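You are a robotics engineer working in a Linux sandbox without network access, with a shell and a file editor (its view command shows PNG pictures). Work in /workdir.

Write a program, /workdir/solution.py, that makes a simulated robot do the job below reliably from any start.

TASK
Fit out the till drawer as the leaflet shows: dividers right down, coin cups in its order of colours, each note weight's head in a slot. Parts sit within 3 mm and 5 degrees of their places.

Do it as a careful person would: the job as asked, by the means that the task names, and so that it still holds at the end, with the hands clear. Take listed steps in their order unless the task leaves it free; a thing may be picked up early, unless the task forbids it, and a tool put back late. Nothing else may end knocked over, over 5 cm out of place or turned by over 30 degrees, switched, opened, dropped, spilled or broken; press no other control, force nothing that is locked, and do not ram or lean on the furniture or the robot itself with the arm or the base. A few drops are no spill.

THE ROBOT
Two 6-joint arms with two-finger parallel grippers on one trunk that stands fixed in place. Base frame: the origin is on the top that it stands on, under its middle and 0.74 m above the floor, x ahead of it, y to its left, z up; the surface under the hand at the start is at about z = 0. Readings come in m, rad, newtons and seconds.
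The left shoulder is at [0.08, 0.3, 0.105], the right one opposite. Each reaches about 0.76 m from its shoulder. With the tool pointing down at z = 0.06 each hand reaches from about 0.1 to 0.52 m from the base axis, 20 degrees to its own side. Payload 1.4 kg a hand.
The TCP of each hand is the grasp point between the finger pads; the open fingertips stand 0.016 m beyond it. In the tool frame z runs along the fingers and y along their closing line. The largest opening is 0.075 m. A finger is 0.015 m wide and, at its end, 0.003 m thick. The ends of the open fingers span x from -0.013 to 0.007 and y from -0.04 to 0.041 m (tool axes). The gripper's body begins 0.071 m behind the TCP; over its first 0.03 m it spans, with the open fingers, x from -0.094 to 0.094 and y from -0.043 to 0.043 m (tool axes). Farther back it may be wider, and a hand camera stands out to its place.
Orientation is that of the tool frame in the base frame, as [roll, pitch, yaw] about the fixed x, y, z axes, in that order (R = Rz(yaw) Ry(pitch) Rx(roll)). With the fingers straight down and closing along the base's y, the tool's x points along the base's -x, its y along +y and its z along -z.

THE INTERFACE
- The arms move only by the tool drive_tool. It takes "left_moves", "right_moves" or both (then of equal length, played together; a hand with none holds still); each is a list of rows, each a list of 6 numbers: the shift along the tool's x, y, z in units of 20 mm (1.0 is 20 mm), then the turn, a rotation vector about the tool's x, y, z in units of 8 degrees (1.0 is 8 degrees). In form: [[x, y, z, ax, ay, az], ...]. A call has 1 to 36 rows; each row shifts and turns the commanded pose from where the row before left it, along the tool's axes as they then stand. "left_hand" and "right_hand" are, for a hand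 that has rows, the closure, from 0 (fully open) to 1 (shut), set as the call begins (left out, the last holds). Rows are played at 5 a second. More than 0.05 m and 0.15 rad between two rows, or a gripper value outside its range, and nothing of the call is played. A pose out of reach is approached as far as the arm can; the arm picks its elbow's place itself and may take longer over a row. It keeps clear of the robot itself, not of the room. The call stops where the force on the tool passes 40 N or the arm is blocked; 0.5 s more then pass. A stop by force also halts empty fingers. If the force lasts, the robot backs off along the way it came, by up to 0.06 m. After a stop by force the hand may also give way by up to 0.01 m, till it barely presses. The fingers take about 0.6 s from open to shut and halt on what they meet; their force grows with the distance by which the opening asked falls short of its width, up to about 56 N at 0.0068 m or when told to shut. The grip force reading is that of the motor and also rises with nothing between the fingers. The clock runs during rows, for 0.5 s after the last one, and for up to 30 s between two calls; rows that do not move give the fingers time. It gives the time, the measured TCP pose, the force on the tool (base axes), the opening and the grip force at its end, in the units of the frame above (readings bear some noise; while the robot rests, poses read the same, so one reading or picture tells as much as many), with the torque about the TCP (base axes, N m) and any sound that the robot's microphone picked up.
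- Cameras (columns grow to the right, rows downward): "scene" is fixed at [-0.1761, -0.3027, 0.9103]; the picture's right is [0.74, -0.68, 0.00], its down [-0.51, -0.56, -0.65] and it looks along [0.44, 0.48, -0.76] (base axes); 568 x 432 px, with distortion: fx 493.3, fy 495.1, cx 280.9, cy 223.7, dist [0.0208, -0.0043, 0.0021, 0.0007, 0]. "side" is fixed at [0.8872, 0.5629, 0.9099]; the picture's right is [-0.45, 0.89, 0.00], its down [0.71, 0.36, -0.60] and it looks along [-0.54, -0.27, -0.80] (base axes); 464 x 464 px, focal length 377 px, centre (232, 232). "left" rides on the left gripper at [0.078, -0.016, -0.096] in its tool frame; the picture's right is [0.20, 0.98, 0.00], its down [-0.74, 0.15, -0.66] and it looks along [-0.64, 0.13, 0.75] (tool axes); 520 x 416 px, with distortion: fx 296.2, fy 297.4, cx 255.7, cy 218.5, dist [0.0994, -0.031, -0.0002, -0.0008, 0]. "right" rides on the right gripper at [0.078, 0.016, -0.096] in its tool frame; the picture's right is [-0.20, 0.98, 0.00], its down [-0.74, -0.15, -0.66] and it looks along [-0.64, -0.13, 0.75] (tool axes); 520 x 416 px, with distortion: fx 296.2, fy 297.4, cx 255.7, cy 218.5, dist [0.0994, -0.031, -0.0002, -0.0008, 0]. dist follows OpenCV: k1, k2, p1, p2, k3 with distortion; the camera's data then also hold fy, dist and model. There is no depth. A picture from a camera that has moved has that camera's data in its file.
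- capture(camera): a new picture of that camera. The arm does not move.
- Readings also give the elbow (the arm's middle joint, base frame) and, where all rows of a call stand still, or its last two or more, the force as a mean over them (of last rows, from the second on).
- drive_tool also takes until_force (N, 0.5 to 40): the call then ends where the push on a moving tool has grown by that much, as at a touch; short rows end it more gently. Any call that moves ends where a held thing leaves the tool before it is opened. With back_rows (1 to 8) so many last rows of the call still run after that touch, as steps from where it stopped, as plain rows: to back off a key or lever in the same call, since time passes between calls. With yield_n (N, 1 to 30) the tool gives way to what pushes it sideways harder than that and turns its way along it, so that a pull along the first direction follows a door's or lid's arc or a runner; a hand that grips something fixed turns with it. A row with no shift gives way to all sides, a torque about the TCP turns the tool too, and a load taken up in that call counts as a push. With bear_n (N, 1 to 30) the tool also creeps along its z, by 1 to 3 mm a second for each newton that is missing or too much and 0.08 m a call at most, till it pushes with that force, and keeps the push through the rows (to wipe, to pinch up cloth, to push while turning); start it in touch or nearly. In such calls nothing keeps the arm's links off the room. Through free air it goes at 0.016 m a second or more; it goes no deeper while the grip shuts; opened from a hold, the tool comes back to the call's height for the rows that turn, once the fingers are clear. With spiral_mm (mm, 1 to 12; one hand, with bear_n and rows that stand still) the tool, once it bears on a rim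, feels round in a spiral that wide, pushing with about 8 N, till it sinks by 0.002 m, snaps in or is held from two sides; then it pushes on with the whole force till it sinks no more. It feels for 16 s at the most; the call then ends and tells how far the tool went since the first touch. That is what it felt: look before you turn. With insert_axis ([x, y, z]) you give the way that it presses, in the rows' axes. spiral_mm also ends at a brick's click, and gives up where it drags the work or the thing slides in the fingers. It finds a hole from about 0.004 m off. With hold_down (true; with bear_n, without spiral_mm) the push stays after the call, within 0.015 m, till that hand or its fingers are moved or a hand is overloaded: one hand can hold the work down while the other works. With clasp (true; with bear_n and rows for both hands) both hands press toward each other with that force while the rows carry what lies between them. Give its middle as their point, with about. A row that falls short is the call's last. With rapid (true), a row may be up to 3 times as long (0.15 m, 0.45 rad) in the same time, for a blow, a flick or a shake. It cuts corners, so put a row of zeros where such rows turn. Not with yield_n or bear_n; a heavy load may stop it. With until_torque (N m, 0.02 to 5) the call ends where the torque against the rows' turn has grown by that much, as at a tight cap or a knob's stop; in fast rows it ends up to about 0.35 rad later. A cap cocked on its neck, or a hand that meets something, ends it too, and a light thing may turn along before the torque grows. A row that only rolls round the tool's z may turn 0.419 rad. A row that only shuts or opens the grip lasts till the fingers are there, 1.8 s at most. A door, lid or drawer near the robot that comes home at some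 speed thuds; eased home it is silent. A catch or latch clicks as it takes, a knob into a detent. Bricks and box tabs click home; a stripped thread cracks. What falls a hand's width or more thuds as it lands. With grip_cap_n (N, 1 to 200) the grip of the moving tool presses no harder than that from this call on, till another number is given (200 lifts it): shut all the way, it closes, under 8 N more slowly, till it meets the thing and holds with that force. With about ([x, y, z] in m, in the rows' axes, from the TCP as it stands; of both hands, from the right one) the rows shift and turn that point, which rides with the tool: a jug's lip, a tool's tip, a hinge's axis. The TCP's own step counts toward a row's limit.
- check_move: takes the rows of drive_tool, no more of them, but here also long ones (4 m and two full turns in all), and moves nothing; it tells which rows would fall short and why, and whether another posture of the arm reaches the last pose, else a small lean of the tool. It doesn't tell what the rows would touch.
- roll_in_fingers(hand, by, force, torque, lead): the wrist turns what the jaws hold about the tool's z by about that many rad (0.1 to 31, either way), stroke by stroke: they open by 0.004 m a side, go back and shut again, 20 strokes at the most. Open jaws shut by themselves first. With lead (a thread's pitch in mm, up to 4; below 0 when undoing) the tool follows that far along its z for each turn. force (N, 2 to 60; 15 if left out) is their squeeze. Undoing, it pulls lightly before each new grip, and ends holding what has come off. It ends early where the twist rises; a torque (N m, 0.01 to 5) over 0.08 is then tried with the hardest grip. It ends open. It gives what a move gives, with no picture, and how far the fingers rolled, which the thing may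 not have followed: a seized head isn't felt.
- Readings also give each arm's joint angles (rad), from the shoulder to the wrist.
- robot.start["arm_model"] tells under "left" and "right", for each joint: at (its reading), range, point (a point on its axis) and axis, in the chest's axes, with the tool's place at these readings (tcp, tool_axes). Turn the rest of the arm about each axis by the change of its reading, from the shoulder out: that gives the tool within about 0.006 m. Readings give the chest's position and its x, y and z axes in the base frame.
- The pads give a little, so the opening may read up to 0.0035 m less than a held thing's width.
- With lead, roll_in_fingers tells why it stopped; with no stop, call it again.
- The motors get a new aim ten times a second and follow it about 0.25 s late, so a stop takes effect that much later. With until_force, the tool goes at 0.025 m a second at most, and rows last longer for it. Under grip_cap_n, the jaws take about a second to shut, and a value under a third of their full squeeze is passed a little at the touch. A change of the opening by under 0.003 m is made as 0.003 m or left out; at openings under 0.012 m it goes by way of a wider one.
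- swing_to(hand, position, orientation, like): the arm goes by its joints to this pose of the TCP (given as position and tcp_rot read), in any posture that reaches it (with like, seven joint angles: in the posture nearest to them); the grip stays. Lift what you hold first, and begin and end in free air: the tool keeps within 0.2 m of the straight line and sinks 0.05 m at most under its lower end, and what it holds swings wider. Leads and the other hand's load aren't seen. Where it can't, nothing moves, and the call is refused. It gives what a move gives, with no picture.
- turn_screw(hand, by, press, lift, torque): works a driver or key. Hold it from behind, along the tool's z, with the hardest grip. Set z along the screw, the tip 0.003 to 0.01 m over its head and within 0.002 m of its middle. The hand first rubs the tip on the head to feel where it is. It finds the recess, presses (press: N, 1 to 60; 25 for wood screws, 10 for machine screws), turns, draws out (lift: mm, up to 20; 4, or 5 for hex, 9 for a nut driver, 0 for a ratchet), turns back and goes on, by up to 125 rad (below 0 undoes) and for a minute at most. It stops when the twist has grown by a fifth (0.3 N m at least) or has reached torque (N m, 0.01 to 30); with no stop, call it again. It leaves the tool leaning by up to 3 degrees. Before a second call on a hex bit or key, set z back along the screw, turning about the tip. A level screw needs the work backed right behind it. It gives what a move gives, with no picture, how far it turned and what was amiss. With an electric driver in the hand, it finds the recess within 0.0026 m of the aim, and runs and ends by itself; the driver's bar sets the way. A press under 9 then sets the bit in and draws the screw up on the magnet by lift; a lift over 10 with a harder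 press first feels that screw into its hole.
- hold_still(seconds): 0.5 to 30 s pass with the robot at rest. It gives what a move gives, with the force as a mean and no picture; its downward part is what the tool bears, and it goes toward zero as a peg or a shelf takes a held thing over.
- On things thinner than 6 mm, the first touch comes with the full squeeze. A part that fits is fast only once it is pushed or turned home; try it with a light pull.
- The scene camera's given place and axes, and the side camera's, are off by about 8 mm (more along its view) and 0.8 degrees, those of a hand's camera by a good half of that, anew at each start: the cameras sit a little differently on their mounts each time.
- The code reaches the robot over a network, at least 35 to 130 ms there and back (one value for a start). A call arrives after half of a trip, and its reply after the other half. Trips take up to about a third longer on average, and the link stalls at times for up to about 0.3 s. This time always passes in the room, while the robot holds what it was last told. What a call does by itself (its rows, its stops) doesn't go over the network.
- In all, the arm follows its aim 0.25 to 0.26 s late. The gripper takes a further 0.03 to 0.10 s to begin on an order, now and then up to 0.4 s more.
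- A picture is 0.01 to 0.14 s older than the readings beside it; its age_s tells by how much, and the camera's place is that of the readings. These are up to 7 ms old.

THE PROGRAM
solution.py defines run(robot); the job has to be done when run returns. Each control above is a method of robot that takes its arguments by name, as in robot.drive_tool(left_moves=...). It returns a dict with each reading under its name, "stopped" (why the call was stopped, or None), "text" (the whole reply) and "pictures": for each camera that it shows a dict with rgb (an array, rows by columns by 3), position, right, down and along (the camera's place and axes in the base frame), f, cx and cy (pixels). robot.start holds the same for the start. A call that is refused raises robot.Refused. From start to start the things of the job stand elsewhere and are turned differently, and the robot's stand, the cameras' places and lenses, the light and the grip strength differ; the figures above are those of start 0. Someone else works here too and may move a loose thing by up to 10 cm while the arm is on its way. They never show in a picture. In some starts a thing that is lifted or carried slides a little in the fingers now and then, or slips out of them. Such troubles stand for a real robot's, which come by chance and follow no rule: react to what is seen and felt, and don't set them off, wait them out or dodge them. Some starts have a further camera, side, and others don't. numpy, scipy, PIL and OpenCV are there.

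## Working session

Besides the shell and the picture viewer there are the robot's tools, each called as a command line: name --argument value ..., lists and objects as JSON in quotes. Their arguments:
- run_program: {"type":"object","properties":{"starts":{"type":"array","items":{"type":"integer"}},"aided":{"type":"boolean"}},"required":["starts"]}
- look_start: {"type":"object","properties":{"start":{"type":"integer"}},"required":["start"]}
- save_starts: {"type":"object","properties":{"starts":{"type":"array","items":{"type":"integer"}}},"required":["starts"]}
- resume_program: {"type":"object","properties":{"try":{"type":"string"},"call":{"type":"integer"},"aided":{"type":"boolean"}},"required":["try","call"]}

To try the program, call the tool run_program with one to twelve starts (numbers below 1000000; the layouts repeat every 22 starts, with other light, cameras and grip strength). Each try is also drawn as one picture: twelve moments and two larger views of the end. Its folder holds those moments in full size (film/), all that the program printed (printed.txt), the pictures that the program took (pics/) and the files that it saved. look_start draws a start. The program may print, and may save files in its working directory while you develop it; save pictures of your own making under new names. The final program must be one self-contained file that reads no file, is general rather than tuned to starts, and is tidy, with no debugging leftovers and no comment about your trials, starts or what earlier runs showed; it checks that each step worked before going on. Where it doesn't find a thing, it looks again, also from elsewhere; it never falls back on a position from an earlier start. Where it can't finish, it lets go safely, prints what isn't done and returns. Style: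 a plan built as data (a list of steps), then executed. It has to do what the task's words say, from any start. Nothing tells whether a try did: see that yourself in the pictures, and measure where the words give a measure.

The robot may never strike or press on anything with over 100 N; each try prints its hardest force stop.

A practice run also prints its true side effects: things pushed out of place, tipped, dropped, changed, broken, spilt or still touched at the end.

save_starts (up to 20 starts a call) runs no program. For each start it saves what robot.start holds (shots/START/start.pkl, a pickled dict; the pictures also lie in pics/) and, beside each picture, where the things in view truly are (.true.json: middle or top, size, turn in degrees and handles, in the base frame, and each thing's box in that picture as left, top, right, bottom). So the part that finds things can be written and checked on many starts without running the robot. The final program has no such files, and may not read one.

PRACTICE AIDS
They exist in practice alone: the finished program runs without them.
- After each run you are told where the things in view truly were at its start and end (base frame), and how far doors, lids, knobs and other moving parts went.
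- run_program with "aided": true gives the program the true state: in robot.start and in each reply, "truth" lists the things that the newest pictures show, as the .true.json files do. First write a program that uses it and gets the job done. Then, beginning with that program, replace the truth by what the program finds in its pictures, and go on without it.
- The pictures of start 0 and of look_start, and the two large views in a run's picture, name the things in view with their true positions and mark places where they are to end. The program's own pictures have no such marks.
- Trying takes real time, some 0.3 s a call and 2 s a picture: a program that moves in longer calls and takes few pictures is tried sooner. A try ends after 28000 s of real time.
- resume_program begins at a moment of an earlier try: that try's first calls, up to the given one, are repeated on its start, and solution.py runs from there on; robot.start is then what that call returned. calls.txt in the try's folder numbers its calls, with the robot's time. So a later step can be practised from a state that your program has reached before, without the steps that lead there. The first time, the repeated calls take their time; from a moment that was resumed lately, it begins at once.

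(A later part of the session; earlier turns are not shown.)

```bash
cd /workdir && cat src/a_geometry.py src/c_kinematics.py src/e_arm.py
```

```text
"""Fit out the till drawer: dividers, coin cups and note weights, as the leaflet shows.

The arms are soft and their readings are off by degrees, so all fine work is guided by the
hand cameras.  Edge models of the parts are fitted to every picture, and one Kalman filter
keeps the poses of the parts, the errors of the arms and the places of the cameras.
Lengths are in metres and angles in radians; poses are 4 x 4 matrices.
"""
import contextlib
import copy
import itertools
from collections import namedtuple

import cv2
import numpy as np
from scipy.spatial.transform import Rotation

MM = 1e-3
DEG = np.pi / 180
UP = (0, 0, 1)
HANDS = ("left", "right")


class Trouble(Exception):
    """A step did not work."""


class Hopeless(Trouble):
    """A step did not work, and trying again will not help."""


# ---------------------------------------------------------------- poses

def pose(position=(0, 0, 0), turn=(0, 0, 0)):
    """The pose with this position and this rotation vector."""
    matrix = np.eye(4)
    matrix[:3, :3] = cv2.Rodrigues(np.array(turn, float))[0]
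    matrix[:3, 3] = position
    return matrix


def flat_pose(x, y, yaw=0.0, z=0.0):
    return pose((x, y, z), (0, 0, yaw))


def pose_of(rotation, position):
    matrix = np.eye(4)
    matrix[:3, :3] = Rotation.from_matrix(rotation).as_matrix()
    matrix[:3, 3] = position
    return matrix


def inverse(matrix):
    out = np.zeros_like(matrix)
    back = np.swapaxes(matrix[..., :3, :3], -1, -2)
    out[..., :3, :3] = back
    out[..., :3, 3] = -(back @ matrix[..., :3, 3:])[..., 0]
    out[..., 3, 3] = 1
    return out


def carry(matrix, points):
    """The points, given in the pose's own frame, in the frame outside it."""
    return np.asarray(points) @ matrix[:3, :3].T + matrix[:3, 3]


def from_twist(twist):
    return pose(twist[:3], twist[3:])


def to_twist(matrix):
    return np.r_[matrix[:3, 3], Rotation.from_matrix(matrix[:3, :3]).as_rotvec()]


def is_near(first, second, tolerance):
    return (np.abs(to_twist(inverse(first) @ second)) < tolerance).all()


def adjoint(matrix):
    """Takes a small shift and turn from the pose's own frame to the frame outside it."""
    out = np.zeros((6, 6))
    out[:3, :3] = out[3:, 3:] = matrix[:3, :3]
    out[:3, 3:] = np.cross(matrix[:3, 3], matrix[:3, :3].T).T
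    return out


def turns(axis, angles):
    """Rotation matrices about one coordinate axis, for an array of angles."""
    angles = np.asarray(angles, float)
    out = np.zeros(angles.shape + (3, 3))
    i, j = (axis + 1) % 3, (axis + 2) % 3
    out[..., axis, axis] = 1
    out[..., i, i] = out[..., j, j] = np.cos(angles)
    out[..., j, i] = np.sin(angles)
    out[..., i, j] = -np.sin(angles)
    return out


def yaw_of(matrix):
    return np.arctan2(matrix[1, 0], matrix[0, 0])


def wrap(angle):
    return (angle + np.pi) % (2 * np.pi) - np.pi


def unit(vector):
    return vector / (np.linalg.norm(vector, axis=-1, keepdims=True) + 1e-12)


def lifted(matrix, height, up=UP):
    out = np.array(matrix)
    out[..., :3, 3] += np.multiply(height, up)
    return out


def in_batches(function, items, size):
    """The function's values for an array of items, worked out a few at a time to save memory."""
    return np.concatenate([function(items[first:first + size]) for first in range(0, max(len(items), 1), size)])


HALF_TURN = flat_pose(0, 0, np.pi)

# ---------------------------------------------------------------- the arms' kinematics

JOINTS = [0, 1, 3, 4, 5, 6]          # the third of the seven readings is no joint
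LINK_MASSES = (1.5, 1.0, 0.5, 0.4, 0.9)
Frames = namedtuple("Frames", "tool points axes link")


class Chain:
    """One arm: base yaw, three pitch joints, wrist yaw and roll.  Works on arrays of postures."""

    def __init__(self, start, hand):
        model = start["arm_model"][hand]
        at = np.array(model["at"])[JOINTS]
        points = np.array(model["point"])[JOINTS] + start["chest position"]
        axes = unit(np.array(model["axis"])[JOINTS])
        self.limits = np.array(model["range"])[JOINTS]
        self.sense = np.sign(axes[0, 2])
        self.base = np.array([points[0, 0], points[0, 1], points[1, 2]])
        self.reach_out = np.linalg.norm(points[1] - self.base)
        upper, fore = points[2] - points[1], points[3] - points[2]
        self.upper, self.fore = np.linalg.norm(upper), np.linalg.norm(fore)
        self.bend = at[2] - np.arccos(unit(upper) @ unit(fore))
        along = unit(np.cross(axes[4], axes[3])) * self.sense
        self.wrist = (points[4] - points[3]) @ along
        tcp = np.array(model["tcp"]) + start["chest position"]
        self.tip = np.array(model["tool_axes"]) @ (tcp - points[3] - self.wrist * along)
        self.tip[1] = 0
        self.upright = np.eye(3)

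    def mounted(self, mount):
        """The same arm with its base at this pose."""
        chain = copy.copy(self)
        chain.base, chain.upright = mount[:3, 3], mount[:3, :3]
        return chain

    def frames(self, q):
        """The tool's pose, a point and the axis of each joint, and the axes of the wrist link."""
        q = np.asarray(q, float)
        heading = self.upright @ turns(2, self.sense * q[..., 0])
        out, across, up = heading[..., 0], heading[..., 1], heading[..., 2]

        def leaning(angle):
            return np.sin(angle)[..., None] * out + np.cos(angle)[..., None] * up

        shoulder = self.base + self.reach_out * out
        elbow = shoulder + self.upper * leaning(q[..., 1])
        wrist = elbow + self.fore * leaning(q[..., 1] + q[..., 2] - self.bend)
        link = heading @ turns(1, q[..., 1:4].sum(-1))
        centre = wrist + self.wrist * link[..., 2]
        hand = link @ turns(0, self.sense * (q[..., 4] - np.pi / 2)) @ turns(2, self.sense * q[..., 5])
        tool = np.zeros(q.shape[:-1] + (4, 4))
        tool[..., :3, :3], tool[..., :3, 3], tool[..., 3, 3] = hand, centre + hand @ self.tip, 1
        points = np.stack([self.base + 0 * out, shoulder, elbow, wrist, centre, centre], -2)
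        axes = np.stack([self.sense * up, across, across, across,
                         self.sense * link[..., 0], self.sense * hand[..., 2]], -2)
        return Frames(tool, points, axes, link)

    def tool(self, q):
        return self.frames(q).tool

    def solve(self, tool):
        """The postures for these tool poses; NaN where the arm is too short."""
        centre = (tool[..., :3, 3] - tool[..., :3, :3] @ self.tip - self.base) @ self.upright
        yaw = np.arctan2(centre[..., 1], centre[..., 0])
        local = turns(2, -yaw) @ self.upright.T @ tool[..., :3, :3]
        pitch = np.arctan2(local[..., 0, 2], local[..., 2, 2]) % (2 * np.pi)
        out = np.hypot(centre[..., 0], centre[..., 1]) - self.reach_out - self.wrist * np.sin(pitch)
        up = centre[..., 2] - self.wrist * np.cos(pitch)
        cosine = (out ** 2 + up ** 2 - self.upper ** 2 - self.fore ** 2) / (2 * self.upper * self.fore)
        knee = np.where(np.abs(cosine) < 1, np.arccos(np.clip(cosine, -1, 1)), np.nan)
        shoulder = np.arctan2(out, up) - np.arctan2(self.fore * np.sin(knee), self.upper + self.fore * cosine)
        elbow = knee + self.bend
        return np.stack([self.sense * yaw, shoulder, elbow, pitch - shoulder - elbow,
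                         np.pi / 2 - self.sense * np.arcsin(np.clip(local[..., 1, 2], -1, 1)),
                         self.sense * np.arctan2(local[..., 1, 0], local[..., 1, 1])], -1)

    def jacobian(self, q):
        """The tool's shift and turn, in its own axes, for a small turn of each joint."""
        frames = self.frames(q)
        back = frames.tool[:3, :3].T
        return np.vstack([back @ np.cross(frames.axes, frames.tool[:3, 3] - frames.points).T,
                          back @ frames.axes.T])

    def load(self, q):
        """The torque of the arm's own weight on each joint."""
        frames = self.frames(q)
        joints = frames.points
        palm = frames.tool[..., :3, 3] + frames.tool[..., :3, :3] @ np.array([-0.03, 0, -0.1])
        middles = [(joints[..., i, :] + joints[..., i + 1, :]) / 2 for i in (1, 2, 3)]
        torque = np.zeros(np.shape(q))
        for last, (mass, middle) in enumerate(zip(LINK_MASSES, middles + [joints[..., 4, :], palm]), 2):
            moments = np.cross(middle[..., None, :] - joints[..., :last, :], [0, 0, -9.81 * mass])
            torque[..., :last] += (moments * frames.axes[..., :last, :]).sum(-1)
        return torque

    def margin(self, q):
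        """How far the postures are from the joints' ends, a straight elbow, and the camera meeting the shoulder."""
        frames = self.frames(q)
        camera = frames.tool[..., :3, :] @ np.array([0.082, 0, -0.104, 1])
        rooms = [np.minimum(q - self.limits[:, 0], self.limits[:, 1] - q).min(-1), (q[..., 2] - self.bend - 0.25) / 2,
                 8 * (np.linalg.norm(camera - frames.points[..., 1, :], axis=-1) - 0.073)]
        return np.nan_to_num(np.min(rooms, 0), nan=-1.0)

    def balls(self, q, opening):
        """The middles of the balls that enclose the fingers, the hand and the arm."""
        frames = self.frames(q)
        joints, tool = frames.points, frames.tool
        local = HAND_BALLS[:, :3] * [1, -self.sense, 1] + np.outer(HAND_BALLS[:, 4], [0, -self.sense * opening / 2, 0])
        hand = local @ np.swapaxes(tool[..., :3, :3], -1, -2) + tool[..., None, :3, 3]
        base, shoulder, elbow, wrist, centre = (joints[..., i, :] for i in range(5))
        forearm = (frames.link @ turns(1, -np.asarray(q)[..., 3]))[..., 2] * self.fore * np.cos(self.bend)
        motor = centre - 0.085 * frames.link[..., 0]
        ends = np.stack([base * [1, 1, 0], shoulder, elbow, wrist - forearm, wrist, centre, motor], -2)
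        link, share = ARM_BALLS[:, 0].astype(int), ARM_BALLS[:, 1:2]
        return np.concatenate([hand, ends[..., link, :] * (1 - share) + ends[..., link + 1, :] * share], -2)


def hand_balls():
    """Rows of x, y, z and radius in the left tool's frame, and the side to which the ball opens."""
    finger = [(13, 3, (-3, 3)), (7, 4, (-8, -2, 4)), (0, 5.5, (-13, -5, 3)), (-10, 8, (-20, -9, 1)),
              (-22, 11, (-28, -14, -1)), (-38, 15, (-44, -24, -4)), (-56, 18, (-78, -54, -30, -6)),
              (-72, 21, (-76, -44, -12))]
    rows = [(x, side * 0.85 * radius, z, radius, side) for z, radius, xs in finger for x in xs for side in (-1, 1)]
    rows += [(-44, 0, z, 38, 0) for z in (-95, -130, -165)]
    rows += [(0, 0, -120, 18, 0), (25, -5, -125, 18, 0), (50, -10, -122, 18, 0), (82, -17, -104, 30, 0)]
    return np.array(rows, float) * [MM, MM, MM, MM, 1]


HAND_BALLS = hand_balls()
ARM_BALLS = np.array([(link, share, radius) for link, radius, shares in (
    (5, 0.038, [0.5, 1]), (4, 0.042, [0.5, 1]), (3, 0.042, np.linspace(0.2, 1, 5)), (2, 0.05, [0.7]),
    (1, 0.045, np.linspace(1, 0, 6)), (0, 0.05, [0.45])) for share in shares])
BALL_RADII = np.r_[HAND_BALLS[:, 3], ARM_BALLS[:, 2]]


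# ---------------------------------------------------------------- driving an arm

FULL_OPENING = 0.075
FRICTION = np.array([7, 7, 7, 11, 11, 10]) * 1e-3        # about how far each joint trails its command
FRICTION_BY_LOAD = np.array([0, 1.6, 1.6, 5, 5, 0]) * 1e-3      # and how much farther for each N m
RUN_UP = 0.022                                           # a turn that takes up any joint's play
SLOW, EASY, BRISK = 2 * MM, 4 * MM, 8 * MM               # how far the tool goes in a row


def camera_pose(picture):
    return pose_of(np.array([picture["right"], picture["down"], picture["along"]]).T, picture["position"])


class Arm:
    """Takes true postures, allows for the arm's errors and friction, and sends them as rows."""

    def __init__(self, robot, estimate, hand):
        self.robot, self.hand = robot, hand
        self.nominal = Chain(robot.start, hand)
        self.tool = Tool(estimate, self.nominal, self.posture_in(robot.start))
        self.camera = Frame(estimate)
        self.camera.put(inverse(self.nominal.tool(self.tool.read)) @ camera_pose(robot.start["pictures"][hand]),
                        sigmas_of([4, 4, 5], 0.4), self.tool)
        self.command, self.lead, self.droop = None, np.zeros(6), np.zeros(6)
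        self.opening = robot.start[hand + "_opening"]
        self.held, self.has_gripped = None, False

    @property
    def chain(self):
        return self.tool.chain

    def posture_in(self, reply):
        """The joint readings, worked out from the pose readings, which are finer."""
        rotation = Rotation.from_euler("xyz", reply[self.hand + "_tcp_rot"]).as_matrix()
        read = self.nominal.solve(pose_of(rotation, reply[self.hand + "_position"]))
        return np.array(reply[self.hand + "_joint angles"])[JOINTS] if np.isnan(read).any() else read

    def take_readings(self, reply):
        self.tool.moved_to(self.posture_in(reply))
        self.opening = reply[self.hand + "_opening"]
        part = self.held
        if part is not None and self.opening < part.grip.width / 2 - MM:
            part.attach(None)
            self.held = self.command = part.grip = None
            part.doubted = part.fallen = True
            raise Trouble(f"the {part.name} slipped out of the {self.hand} hand")

    def margin(self, q):
        return self.nominal.margin(q - self.tool.error_at(np.nan_to_num(q)))

    def take_command(self):
        """Commands the pose where the hand stands, since the sum of many rows strays from the robot's own."""
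        here = self.nominal.tool(self.tool.read)
        with contextlib.suppress(self.robot.Refused):
            reply = self.robot.swing_to(
                hand=self.hand, position=here[:3, 3].tolist(), like=np.insert(self.tool.read, 2, 0).tolist(),
                orientation=Rotation.from_matrix(here[:3, :3]).as_euler("xyz").tolist())
            self.command = None
            self.take_readings(reply)
        if self.command is None:
            self.command, self.lead = here, np.zeros(6)

    def send(self, commands, opening=None, **options):
        """Plays one row for each commanded posture.  Tells whether all of them were played."""
        if self.command is None:
            self.take_command()
        if opening is not None:
            options[self.hand + "_hand"] = float(np.clip(1 - opening / FULL_OPENING, 0, 1))
        rows = []
        for target in self.nominal.tool(commands):
            twist = to_twist(inverse(self.command) @ target)
            count = int(max(np.linalg.norm(twist[:3]) / 0.048, np.linalg.norm(twist[3:]) / 0.14)) + 1
            for share in np.arange(count, 0, -1):
                step = to_twist(inverse(self.command) @ target) / share
                rows.append((step / sigmas_of(20, 8)).tolist())
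                self.command = self.command @ from_twist(step)
        for first in range(0, len(rows), 36):
            try:
                reply = self.robot.drive_tool(**{self.hand + "_moves": rows[first:first + 36]}, **options)
            except self.robot.Refused as refusal:
                self.command = None
                raise Trouble(f"the {self.hand} arm refused a move") from refusal
            self.take_readings(reply)
            if reply["stopped"] or "out of reach" in reply["text"]:
                self.command = None
                return False
        return True

    def follow(self, path, opening=None, **options):
        """Goes through these true postures, one a row, commanding ahead of each joint's friction."""
        reads = np.array(path) - self.tool.error_at(np.array(path))
        trails, commands = FRICTION + FRICTION_BY_LOAD * np.abs(self.chain.load(reads)), []
        for read, trail, step in zip(reads, trails, np.diff(reads, axis=0, prepend=[self.tool.read])):
            self.lead = np.clip(self.lead + step / 0.0015, -1, 1)
            commands.append(read + self.lead * trail + self.droop)
        commands = np.clip(commands, self.chain.limits[:, 0] + 0.005, self.chain.limits[:, 1] - 0.005)
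        return self.send(np.vstack([commands, commands[-1]]), opening, **options)

    def paced(self, corners, pace):
        """Postures along the straight joint moves between the corners, easing in and out."""
        dense = np.vstack([np.linspace(a, b, 20) for a, b in zip(corners, corners[1:])])
        steps = np.maximum(np.linalg.norm(np.diff(self.chain.tool(dense)[:, :3, 3], axis=0), axis=1),
                           0.25 * np.linalg.norm(np.diff(dense, axis=0), axis=1))
        along = np.r_[0, np.cumsum(steps + 1e-9)]
        count = int(along[-1] / pace) + 3
        speeds = np.minimum(np.minimum(np.arange(1, count + 1), np.arange(count, 0, -1)), 3)
        return np.column_stack([np.interp(np.cumsum(speeds) / speeds.sum() * along[-1], along, q) for q in dense.T])

    def glide(self, poses, pace, opening=None, **options):
        """Moves the tool on straight lines through these poses, easing off at each of them."""
        path, start, posture = [], self.tool.pose, self.tool.posture
        for end in poses:
            twist = to_twist(inverse(start) @ end)
            count = int((np.linalg.norm(twist[:3]) + 0.1 * np.linalg.norm(twist[3:])) / 0.015) + 1
            line = self.chain.solve(np.array([start @ from_twist(twist * (i + 1) / count) for i in range(count)]))
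            if np.isnan(line).any():
                raise Trouble(f"the {self.hand} hand cannot reach")
            path += list(self.paced([posture, *line], pace))
            start, posture = end, line[-1]
        return self.follow(path, opening, **options)

    def settle(self, target):
        """Comes down to a pose with a run-up of every joint, and learns from the miss how they droop."""
        above, goal = self.chain.solve(np.array([lifted(target, 18 * MM), target]))
        if np.isnan(above + goal).any():
            raise Trouble(f"the {self.hand} hand cannot reach")
        start = goal - np.where(goal - above > -0.003, 1, -1) * np.maximum(np.abs(goal - above), RUN_UP)
        if self.follow(np.vstack([self.paced([self.tool.posture, start], BRISK), self.paced([start, goal], EASY)])):
            self.droop = np.clip(self.droop + 0.7 * np.clip(goal - self.tool.posture, -0.012, 0.012), -0.02, 0.02)

    def rise(self, height, up=UP):
        """Goes straight up by this much, or as far as the arm can."""
        steps = np.array([lifted(self.tool.pose, share * height, up) for share in np.linspace(0.1, 1, 10)])
        steps = steps[np.cumprod(self.margin(self.chain.solve(steps)) > -0.02).astype(bool)]
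        return len(steps) > 0 and self.glide(steps[-1:], BRISK)

    def relax(self):
        """Commands the pose where the hand stands, so that it does not spring aside on letting go."""
        self.lead = np.zeros(6)
        self.send([self.tool.read + self.droop] * 2)

    def set_fingers(self, opening, **options):
        """Opens or shuts the fingers while the arm stands still."""
        if self.command is None:
            self.take_command()
        return self.send([self.nominal.solve(self.command)] * 5, opening, **options)
```

```bash
cd /workdir && cat src/d_estimate.py src/g_vision.py; cat dev/freeze.py; ls dev/cases | grep 032
```

```text
# ---------------------------------------------------------------- what is believed, and how firmly

class Estimate:
    """A Kalman filter over the small errors of all that is known only roughly."""

    SIZE = 180

    def __init__(self):
        self.spread = np.zeros((self.SIZE, self.SIZE))
        self.members, self.used = [], 0

    def enrol(self, member, count):
        self.members.append(member)
        self.used += count
        return slice(self.used - count, self.used)

    def fade(self, slots, keep, sigmas):
        """Keeps that share of these errors and adds fresh ones."""
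        self.spread[slots] *= np.reshape(keep, (-1, 1))
        self.spread[:, slots] *= keep
        self.spread[slots, slots] += np.diag(np.square(sigmas))

    def save(self):
        return self.spread.copy(), [dict(vars(member)) for member in self.members]

    def restore(self, saved):
        self.spread = saved[0].copy()
        for member, state in zip(self.members, saved[1]):
            vars(member).update(state)

    def absorb(self, jacobian, information, pull):
        """Takes in a measurement, given as the curvature and the slope of its log-likelihood."""
        cross = self.spread @ jacobian.T
        gain = cross @ np.linalg.inv(np.eye(len(pull)) + information @ jacobian @ cross)
        self.spread -= gain @ information @ cross.T
        self.spread = (self.spread + self.spread.T) / 2
        for member in self.members:
            member.correct((gain @ pull)[member.slots])


def sigmas_of(shift_mm, turn_deg):
    return np.r_[np.ones(3) * shift_mm * MM, np.ones(3) * turn_deg * DEG]


class Frame:
    """A pose that is known roughly, in the base frame or in a parent that carries it."""

    def __init__(self, estimate):
        self.estimate, self.slots = estimate, estimate.enrol(self, 6)
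        self.parent = self.local = None

    @property
    def pose(self):
        return self.local if self.parent is None else self.parent.pose @ self.local

    def put(self, local, sigmas, parent=None):
        self.parent, self.local = parent, local
        self.estimate.fade(self.slots, 0, sigmas)

    def loosen(self, sigmas, about=np.eye(4)):
        """Allows for an unknown move, whose sigmas hold in the axes of a pose given in this frame."""
        root = adjoint(about) * sigmas
        self.estimate.spread[self.slots, self.slots] += root @ root.T

    def attach(self, parent):
        """Stays where it is, but from now on moves with this parent."""
        change = np.eye(Estimate.SIZE)
        change[self.slots] = self.jacobian(parent)
        self.estimate.spread = change @ self.estimate.spread @ change.T
        self.parent, self.local = parent, self.seen_from(parent)

    def shift(self, by):
        """Moves by an exactly known pose, given in its own frame."""
        change = np.eye(Estimate.SIZE)
        change[self.slots, self.slots] = adjoint(inverse(by))
        self.estimate.spread = change @ self.estimate.spread @ change.T
        self.local = self.local @ by

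    def expect(self, local, sigmas, about=np.eye(4)):
        """Takes in that the pose in the parent is about this one."""
        root = adjoint(about) * sigmas
        information = np.linalg.inv(root @ root.T)
        self.estimate.absorb(self.jacobian(self.parent), information,
                             information @ to_twist(inverse(self.local) @ local))

    def seen_from(self, other):
        return self.pose if other is None else inverse(other.pose) @ self.pose

    def jacobian(self, other=None):
        """How the pose, as seen from the other frame, shifts and turns with the filter's errors."""
        if other is not None:
            return self.jacobian() - adjoint(inverse(self.seen_from(other))) @ other.jacobian()
        out = np.zeros((6, Estimate.SIZE))
        out[:, self.slots] = np.eye(6)
        return out if self.parent is None else out + adjoint(inverse(self.local)) @ self.parent.jacobian()

    def spread(self, other=None):
        jacobian = self.jacobian(other)
        return jacobian @ self.estimate.spread @ jacobian.T

    def correct(self, step):
        if self.local is not None:
            self.local = self.local @ from_twist(step)


class Tool:
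    """The true pose of a hand.

    The arm's base stands a little off its place, and each joint is off its reading by an offset,
    a sag and some slack.  Only in the start posture are the fingertips about where they are read.
    """

    OFFSETS = np.array([14, 16, 22, 38, 28, 42]) * 1e-3
    SAG = np.array([0, 0.5, 4.5, 6.5, 5, 4]) * 1e-3       # rad for each N m
    SLACK = np.array([4, 2, 2.5, 3, 3.5, 3.5]) * 1e-3

    def __init__(self, estimate, nominal, read):
        self.mount = Frame(estimate)
        self.mount.put(pose(nominal.base, (0, -0.009, 0)), sigmas_of([15, 10, 8], [0.35, 0.35, 0.01]))
        self.estimate, self.chain, self.slots = estimate, nominal, estimate.enrol(self, 18)
        self.slack = slice(self.slots.stop - 6, self.slots.stop)
        self.errors = np.array([np.zeros(6), self.SAG, np.zeros(6)])
        estimate.fade(self.slots, 0, np.r_[self.OFFSETS, 0, 0.0015, 0.003, 0.004, 0.004, 0.004, self.SLACK])
        self.read, self.load, self.posture, self.pose = read, None, None, None
        self.moved_to(read)
        information, astray = np.eye(3) / (3 * MM) ** 2, inverse(self.pose) @ nominal.tool(read)
        estimate.absorb(self.jacobian()[:3], information, information @ astray[:3, 3])

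    def error_at(self, q):
        return self.errors[0] + self.errors[1] * self.chain.load(q) + self.errors[2]

    def moved_to(self, read):
        way = np.abs(read - self.read)
        keep = np.exp(-np.linalg.norm(way) / 0.5) * (1 - 0.15 * np.minimum(way / 0.01, 1))
        self.estimate.fade(self.slack, keep, self.SLACK * np.sqrt(1.002 - keep ** 2))
        self.errors = self.errors * [np.ones(6), np.ones(6), keep]
        self.read, self.load = read, self.chain.load(read)
        self.correct(np.zeros(18))

    def strain(self, share=1.5):
        """Touching something bends the arm in ways that its motors do not read."""
        self.estimate.fade(self.slack, 1, share * self.SLACK)

    def jacobian(self):
        out = adjoint(inverse(self.pose) @ self.mount.pose) @ self.mount.jacobian()
        out[:, self.slots] = self.chain.jacobian(self.posture) @ np.hstack([np.eye(6), np.diag(self.load), np.eye(6)])
        return out

    def correct(self, step):
        self.errors = self.errors + step.reshape(3, 6)
        self.chain = self.chain.mounted(self.mount.pose)
        self.posture = self.read + self.errors[0] + self.errors[1] * self.load + self.errors[2]
        self.pose = self.chain.tool(self.posture)


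# ---------------------------------------------------------------- fitting edge models to a picture

EDGE_NOISE = 0.8                     # in pixels; generous, since neighbouring samples err alike
Outline = namedtuple("Outline", "points pixels normals inward share")
Fit = namedtuple("Fit", "pose information score length share weakest", defaults=(np.zeros((6, 6)), 0, 0, 0, 0))


def sample(image, pixels):
    pixels = np.asarray(pixels, np.float32)
    if pixels.size == 0:
        return np.zeros(pixels.shape[:-1] + image.shape[2:], np.float32)
    table = pixels.reshape(len(pixels), -1, 2)
    values = cv2.remap(image, table, None, cv2.INTER_LINEAR, borderMode=cv2.BORDER_CONSTANT)
    return values.reshape(pixels.shape[:-1] + image.shape[2:])


class View:
    """A picture, with its lens and with what is worked out from its colours."""

    def __init__(self, picture, camera):
        self.camera = camera
        self.image = cv2.GaussianBlur(picture["rgb"].astype(np.float32) / 255, (0, 0), 0.6)
        self.size = np.array(self.image.shape[1::-1])
        self.focal = np.array([picture["f"], picture.get("fy", picture["f"])])
        self.centre = np.array([picture["cx"], picture["cy"]]) - 0.5
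        self.lens = np.array(picture.get("dist", np.zeros(5)), float)
        soft = cv2.GaussianBlur(self.image, (0, 0), 0.7)
        level = 8 * (0.15 + soft.mean(2, keepdims=True))
        across, down = cv2.Sobel(soft, -1, 1, 0) / level, cv2.Sobel(soft, -1, 0, 1) / level
        grain = np.dstack([(across ** 2 - down ** 2).sum(2), (2 * across * down).sum(2)])
        self.grain = grain / (np.linalg.norm(grain, axis=2, keepdims=True) + 0.04 ** 2)
        logs = np.log(self.image + 0.03)
        self.tints = np.dstack([logs[..., 0] - logs[..., 1], logs[..., 2] - logs[..., 1], logs.mean(2)])
        self.cache = {}

    def project(self, points):
        """Pixels of points that are given in the camera's frame."""
        flat = np.clip(points[..., :2] / np.maximum(points[..., 2:], 1e-3), -2, 2)
        x, y = flat[..., 0], flat[..., 1]
        k1, k2, p1, p2, k3 = self.lens
        r2 = np.minimum(x * x + y * y, 2.0)
        gain = 1 + r2 * (k1 + r2 * (k2 + r2 * k3))
        return self.centre + self.focal * np.stack([x * gain + 2 * p1 * x * y + p2 * (r2 + 2 * x * x),
                                                    y * gain + 2 * p2 * x * y + p1 * (r2 + 2 * y * y)], -1)

    def inside(self, pixels):
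        return ((pixels > 3) & (pixels < self.size - 4)).all(-1)

    def slopes(self, at, points):
        """The pixels of a body's points, and how they move with a small shift and turn of the body."""
        seen = carry(at, points)
        pixels = self.project(seen)
        shift = (self.project(seen[:, None] + 1e-5 * at[:3, :3].T) - pixels[:, None]).swapaxes(1, 2) / 1e-5
        return pixels, np.concatenate([shift, np.cross(points[:, None], shift)], 2)

    def paint(self, names):
        """How well each pixel matches one of these paints, from 0 to 1.  The tints must be balanced."""
        if names not in self.cache:
            matches = []
            for paint in (PAINTS[name] for name in names.split()):
                hue, level, line = self.tints[..., :2], self.tints[..., 2], np.array(paint.line, np.float32)
                width = paint.width + 0.006 / (self.image.mean(2) + 0.03)
                outside = np.maximum(np.maximum(paint.levels[0] - level, level - paint.levels[1]), 0) / 0.25
                for start, way in zip(line, np.diff(line, axis=0)):
                    off = hue - start - np.clip((hue - start) @ way / (way @ way), 0, 1)[..., None] * way
                    matches.append(1 / (1 + ((off[..., 0] ** 2 + off[..., 1] ** 2) / width ** 2 + outside ** 2) ** 2))
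            if "brass" in names or "white" in names:
                matches.append(np.clip((self.image[..., :2].min(2) - 0.9) * 20, 0, 1))
            self.cache[names] = np.max(matches, 0).astype(np.float32)
        return self.cache[names]

    def field(self, paint, blur):
        """The direction of the edges beside this paint, and the paint itself, blurred."""
        if (paint, blur) not in self.cache:
            near = 0.3 + 0.7 * cv2.dilate(self.paint(paint), np.ones((5, 5)))
            self.cache[paint, blur] = cv2.GaussianBlur(
                np.dstack([self.grain * near[..., None] * (0.6 + 0.55 * blur), self.paint(paint)]), (0, 0), blur)
        return self.cache[paint, blur]


def outline(view, shape, at, hidden):
    """The edge samples that the picture should show, some three pixels apart."""
    eye = inverse(at)[:3, 3]
    edges = shape.edges(eye)
    seen = carry(at, edges.points)
    pixels = view.project(seen)
    ways = view.project(seen + (edges.ways * edges.length[:, None]) @ at[:3, :3].T) - pixels
    chosen = np.flatnonzero((np.arange(len(seen)) * 0.618) % 1 < np.linalg.norm(ways, axis=1) / 3)
    chosen = chosen[~shape.hides(eye, edges.points[chosen])]
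    possible = max(len(chosen), 1)
    chosen = chosen[view.inside(pixels[chosen]) & (seen[chosen, 2] > 0.03)]
    chosen = chosen[~hidden(seen[chosen])]
    normals = unit(ways[chosen]) @ [[0, 1], [-1, 0]]
    over = view.project(seen[chosen, None] + MM * edges.faces[chosen] @ at[:3, :3].T) - pixels[chosen, None]
    inward = np.sign((over * normals[:, None]).sum(2)).sum(1) / 2
    return Outline(edges.points[chosen], pixels[chosen], normals, inward, len(chosen) / possible)


def edge_candidates(view, paint, lines, reach):
    """Along each sample's normal: the offsets of the steps in colour, and how much each looks the part."""
    steps = np.arange(-reach - 2, reach + 2.1, 0.5)
    across = lines.pixels[:, None] + steps[:, None] * lines.normals[:, None]
    along = lines.normals[:, None] @ [[0, 1.2], [-1.2, 0]]
    colours = sum(sample(view.image, across + k * along) for k in (-1, 0, 1)) / 3
    level = 0.15 + (colours[:, 4:] + colours[:, :-4]).mean(2) / 2
    change = np.linalg.norm(colours[:, 4:] - colours[:, :-4], axis=2)
    before, here, after = change[:, 1:-3], change[:, 2:-2], change[:, 3:-1]
    peak = (here > before) & (here >= after)
    offsets = steps[4:-4] + 0.25 * peak * (before - after) / np.minimum(before - 2 * here + after, -1e-9)
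    strength = peak * np.clip((here / level[:, 2:-2] - 0.03) / 0.15, 0, 1)
    painted = sample(view.paint(paint), across)
    behind, ahead, inward = painted[:, :-8], painted[:, 8:], lines.inward[:, None]
    own, other = np.where(inward > 0, ahead, behind), np.where(inward > 0, behind, ahead)
    crease = np.maximum(own, other) * (0.6 + 0.4 * np.minimum(own, other))
    fitting = np.where(inward == 0, crease, own * (1 - 0.3 * other))
    return offsets, strength * (0.15 + 0.85 * fitting)


def edge_matches(view, paint, lines):
    """How well each sample lies on a fitting edge, from 0 to 1."""
    if len(lines.pixels) == 0:
        return np.zeros(0)
    offsets, worth = edge_candidates(view, paint, lines, 2)
    return (worth * np.exp(-0.5 * offsets ** 2)).max(1)


def rough_fits(view, paint, guess, lines, root, random):
    """Anneals a swarm of poses, drawn around the guess, on blurred edges.  Gives its best ones."""
    some = random.permutation(len(lines.points))[:160]
    pixels, slopes = view.slopes(guess, lines.points[some])
    slopes = slopes @ root
    x, y = lines.normals[some].T
    wanted = np.stack([x * x - y * y, 2 * x * y, np.full(len(x), 0.3)], 1) / len(x)
    metric = np.einsum("nij,nik->jk", slopes, slopes) / len(x)
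    swarm, step = random.normal(0, 1.2, (700, 6)), np.sqrt(np.trace(metric))
    while True:
        blur = 2.0 ** np.clip(np.round(np.log2(0.35 * step)), 0, 3)
        places = pixels + (swarm @ slopes.reshape(-1, 6).T).reshape(len(swarm), -1, 2)
        scores = sample(view.field(paint, blur), places).reshape(len(swarm), -1) @ wanted.ravel()
        best = swarm[np.argsort(0.006 * (swarm ** 2).sum(1) - scores)[:50]]
        step *= 0.7
        if step < 0.8:
            break
        jitter = np.linalg.cholesky(np.linalg.inv(np.eye(6) * 3 + 8 * metric / step ** 2))
        swarm = np.vstack([best, np.repeat(best, 10, 0) + random.normal(0, 1, (500, 6)) @ jitter.T])
    distinct = []
    for member in best:
        if all((member - other) @ metric @ (member - other) > 5 for other in distinct):
            distinct.append(member)
    return [guess @ from_twist(root @ member) for member in distinct[:3]]


def refine(view, part, at, guess, prior, hidden):
    """Draws the pose onto the nearest edges, held back by the prior's information about the guess.

    Blur makes a thing look a little thinner or fatter than it is, which is fitted as a seventh value.
    """
    for turn, reach in enumerate((4, 3, 2, 2)):
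        if turn % 2 == 0:
            lines = outline(view, part.shape, at, hidden)
        if len(lines.points) < 8:
            return Fit(at)
        lines = lines._replace(pixels=view.project(carry(at, lines.points)))
        offsets, worth = edge_candidates(view, part.paint, lines, reach)
        chosen = np.arange(len(offsets)), (worth * np.exp(-2 * (offsets / reach) ** 2)).argmax(1)
        offsets, worth = offsets[chosen], worth[chosen]
        rows = np.c_[np.einsum("ni,nij->nj", lines.normals, view.slopes(at, lines.points)[1]), lines.inward]
        held_back, step = np.pad(prior, (0, 1)), np.zeros(7)
        pull_back = held_back @ np.r_[to_twist(inverse(guess) @ at), 0]
        for width in (0.6 * reach, 0.4 * reach, 0.3 * reach):
            weights = worth / (1 + ((offsets - rows @ step) / width) ** 2) ** 2 / EDGE_NOISE ** 2
            information = rows.T @ (rows * weights[:, None]) + np.diag([0] * 6 + [1 / 0.2 ** 2])
            step = np.linalg.solve(information + held_back, rows.T @ (weights * offsets) - pull_back)
        at = at @ from_twist(step[:6])
    information = information[:6, :6] - np.outer(information[6, :6], information[6, :6]) / information[6, 6]
    matched = worth * np.exp(-0.5 * ((offsets - rows @ step) / 0.8) ** 2)
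    facing = (lines.normals @ turns(2, np.arange(12) * np.pi / 12)[:, :2, 0].T) ** 6
    weakest = (matched @ facing / (facing.sum(0) + 2)).min()
    return Fit(at, information, matched.mean(), 3 * len(worth), lines.share, weakest)


def fit(view, part, guess, spread, hidden, random):
    """The part's best pose in the camera's frame, near the guess, whose errors have this spread."""
    lines = outline(view, part.shape, guess, hidden)
    if len(lines.points) < 8:
        return Fit(guess)
    root = np.linalg.cholesky(spread + 1e-12 * np.eye(6))
    prior = np.linalg.inv(root @ root.T)
    doubt = np.sqrt(((view.slopes(guess, lines.points)[1] @ root) ** 2).sum((1, 2)).mean())
    starts = [guess] + (rough_fits(view, part.paint, guess, lines, root, random) if doubt > 1.2 else [])

    def merit(found):
        astray = to_twist(inverse(guess) @ found.pose)
        return found.score * min(1, found.length / (2.4 * len(lines.points))) - 0.004 * astray @ prior @ astray

    return max((refine(view, part, at, guess, prior, hidden) for at in starts), key=merit)


# ---------------------------------------------------------------- searching a picture for a thing

Template = namedtuple("Template", "points ways marks rest")


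def template(members, random):
    """What is seen from most sides of a group of (shape, pose, paint): edges, and spots of each paint."""
    eyes = np.vstack([[0, 0, 2], turns(2, np.arange(8) * np.pi / 4) @ [1, 0, 1.6]])

    def exposed(points):
        hidden = [np.any([shape.hides(carry(inverse(at), eye), carry(inverse(at), points))
                          for shape, at, _ in members], 0) for eye in eyes]
        return random.permutation(np.flatnonzero(np.sum(hidden, 0) <= 3))

    edges = [(shape.edges(carry(inverse(at), eyes[0])), at) for shape, at, _ in members]
    points = np.vstack([carry(at, some.points) for some, at in edges])
    ways = np.vstack([some.ways @ at[:3, :3].T for some, at in edges])
    chosen, marks = exposed(points)[:130], {}
    for shape, at, paint in members:
        for name, boxes in zip(paint.split(), shape.patches):
            sizes = np.diff(boxes)[..., 0]
            areas = (sizes.prod(1, keepdims=True) / sizes).ravel()
            box, axis = np.divmod(random.choice(len(areas), 300, p=areas / areas.sum()), 3)
            shares = random.uniform(0.1, 0.9, (300, 3))
            shares[np.arange(300), axis] = random.integers(0, 2, 300)
            marks.setdefault(name, []).extend(carry(at, boxes[box, :, 0] + shares * sizes[box]))
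    marks = {name: np.array(spots)[exposed(np.array(spots))[:40]] for name, spots in marks.items()}
    return Template(points[chosen], ways[chosen], marks, members[0][1])


def seeds(view, pattern, unexplained, around, random):
    """Rays through pixels that have the template's paint, spread evenly over the patches that they show."""
    camera = view.camera.pose
    rows, columns = np.nonzero(cv2.erode(view.paint(" ".join(pattern.marks)) * unexplained, np.ones((2, 2))) > 0.5)
    if len(rows) < 30:
        return None
    flat = cv2.undistortPoints((np.c_[columns, rows] - view.centre)[:, None] / view.focal, np.eye(3), view.lens)
    rays = np.c_[flat[:, 0], np.ones(len(flat))] @ camera[:3, :3].T
    ground = camera[:3, 3] + rays * ((pattern.points[:, 2].mean() - camera[2, 3]) / np.minimum(rays[:, 2:], -1e-3))
    wanted = (ground[:, 0] > -0.1) & (ground[:, 0] < 0.85) & (np.abs(ground[:, 1]) < 0.85)
    if around is not None:
        wanted &= np.linalg.norm((ground - around)[:, :2], axis=1) < 0.16 + np.abs(pattern.points).max()
    if wanted.sum() < 30:
        return None
    crowd = np.unique(np.floor(ground[wanted, :2] / 0.015), axis=0, return_inverse=True)[1].ravel()
    chances = 1 / np.sqrt(np.bincount(crowd)[crowd])
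    return random.choice(rays[wanted], 5000, p=chances / chances.sum())


def rotations(places):
    """Of places, which are rows of x, y and z and the turns about these axes."""
    return turns(2, places[:, 5]) @ turns(1, places[:, 4]) @ turns(0, places[:, 3])


def likeness(view, pattern, places, blur):
    """How well the template's edges and paints match the picture at each of these places."""
    back = inverse(view.camera.pose)
    turned = (back[:3, :3] @ rotations(places)).swapaxes(1, 2).astype(np.float32)
    origins = carry(back, places[:, :3])[:, None].astype(np.float32)
    seen, ways = pattern.points @ turned + origins, pattern.ways @ turned
    x, y = np.moveaxis(unit(ways[..., :2] * seen[..., 2:] - seen[..., :2] * ways[..., 2:]), -1, 0)
    grain = sample(view.field(" ".join(pattern.marks), blur), view.project(seen))
    painted = [sample(view.field(name, blur), view.project(spots @ turned + origins))[..., 2].mean(1)
               for name, spots in pattern.marks.items()]
    return (grain[..., 0] * (y * y - x * x) - grain[..., 1] * 2 * x * y).mean(1) + 0.4 * np.mean(painted, 0)


def propose(view, pattern, unexplained, random, around=None, tilted=False, count=6):
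    """The likeliest places of a template: on the table or, around a point, also raised; level or also tilted."""
    eye, loose = view.camera.pose[:3, 3], around is not None
    rays = seeds(view, pattern, unexplained, around, random)
    if rays is None:
        return []
    levers = np.sqrt(pattern.points.var(0).sum() - pattern.points.var(0))
    size = np.linalg.norm(pattern.points[:, :2], axis=1).mean()
    places = np.zeros((len(rays), 6))
    places[:, 3:5] = tilted * random.normal(0, np.minimum(0.01 / levers[:2], 0.3), (len(rays), 2))
    places[:, 5] = random.uniform(-np.pi, np.pi, len(rays))
    spots = (rotations(places) @ random.choice(np.vstack(list(pattern.marks.values())), len(rays))[..., None])[..., 0]
    heights = spots[:, 2:] + loose * RIM * random.uniform(0, 1, (len(rays), 1)) ** 2
    places[:, :3] = eye + rays * (heights - eye[2]) / rays[:, 2:] - spots
    pixel = np.median(np.linalg.norm(places[:, :3] - eye, axis=1)) / view.focal[0]

    def distinct(places, values, most):
        kept = []
        for place in places[np.argsort(-values)[:800]]:
            if len(kept) < most and all(np.hypot(*(place - other)[:2]) > 0.3 * size
                                        or abs(wrap(place[5] - other[5])) > 0.5 for other in kept):
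                kept.append(place)
        return np.array(kept)

    blur = 2.0 ** np.clip(np.round(np.log2(size / pixel / 12)), 1, 3)
    places = distinct(places, in_batches(lambda some: likeness(view, pattern, some, blur), places, 800), 4 * count)
    step, freedom = 0.15 * size, np.divide([1, 1, 0, tilted, tilted, 1], [1, 1, 1, *levers])
    while step > 0.6 * pixel:
        blur = max(min(blur, 2.0 ** np.round(np.log2(0.6 * step / pixel))), 2.0 if size > 0.08 else 1.0)
        jitter = random.normal(0, step, (len(places), 80 if loose else 40, 6)) * freedom
        jitter[..., :3] += loose * random.normal(0, step, (*jitter.shape[:2], 1)) * unit(places[:, None, :3] - eye)
        jitter[:, 0] = 0
        tried = places[:, None] + jitter
        values = likeness(view, pattern, tried.reshape(-1, 6), blur).reshape(len(places), -1)
        places, step = tried[np.arange(len(places)), values.argmax(1)], (0.75 if loose else 0.65) * step
    values = likeness(view, pattern, places, blur)
    places = distinct(places[values > 0.25], values[values > 0.25], count).reshape(-1, 6)
    return [pose_of(rotation, place[:3]) for rotation, place in zip(rotations(places), places)]
"""freeze.py RUN: replays a run and pickles the Fitter at each seek_fallen into dev/cases/"""
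import sys,types; sys.path.insert(0,'/workdir/dev')
from rp import *
def names(sol): return {n:v for n,v in vars(sol).items() if type(v).__name__=='Shape'}
if __name__=='__main__':
  os.makedirs('/workdir/dev/cases',exist_ok=True)
  run=sys.argv[1]; sol=load_sol(run); R=Replay(run); os.makedirs(f'/tmp/fz{run}',exist_ok=True); os.chdir(f'/tmp/fz{run}'); keep=[]; sh={id(v):n for n,v in names(sol).items()}
  last=max([int(l.split()[0][1:]) for l in open(f'/workdir/runs/{run}/dbg.txt') if ' >> ' in l and 'slipped' in l]+[0]); R.upto=min(R.upto,int(os.environ.get('UPTO',last+3)))
  class P(pickle.Pickler):
    def persistent_id(s,o):
        if id(o) in sh: return sh[id(o)]
        if isinstance(o,(sol.Rec,Replay)): return 'robot'
        if isinstance(o,(types.FunctionType,types.MethodType)) and '<locals>' in o.__qualname__: return 'fn'
  F0=sol._Fitter
  def mk(r): F=F0(r); keep.append(F); return F
  sol._Fitter=mk; sol.Rec.save=lambda s:None; sf=sol.Scout.seek_fallen
  def seek(s,part):
    sol.Fitter=F0
    with open(f'/workdir/dev/cases/{run}-{R.i}.pkl','wb') as f: P(f).dump((keep[0],part))
    print('case',run,R.i,part.name,flush=True); return sf(s,part)
  sol.Scout.seek_fallen=seek
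  try: sol.run(R)
  except End: pass
032_start12-129.pkl
```

```bash
cd /workdir && sleep 420; ls dev/cases | grep 032; ps aux | grep freeze | head -5
```

```text
032_start108-289.pkl
032_start108-301.pkl
032_start108-313.pkl
032_start108-332.pkl
032_start108-345.pkl
032_start108-357.pkl
032_start112-159.pkl
032_start112-461.pkl
032_start112-599.pkl
032_start12-129.pkl
032_start12-433.pkl
032_start12-617.pkl
032_start19-204.pkl
032_start19-436.pkl
032_start19-658.pkl
agent     4055  0.0  0.0   4320  2648 ?        S    02:29   0:00 grep freeze
```

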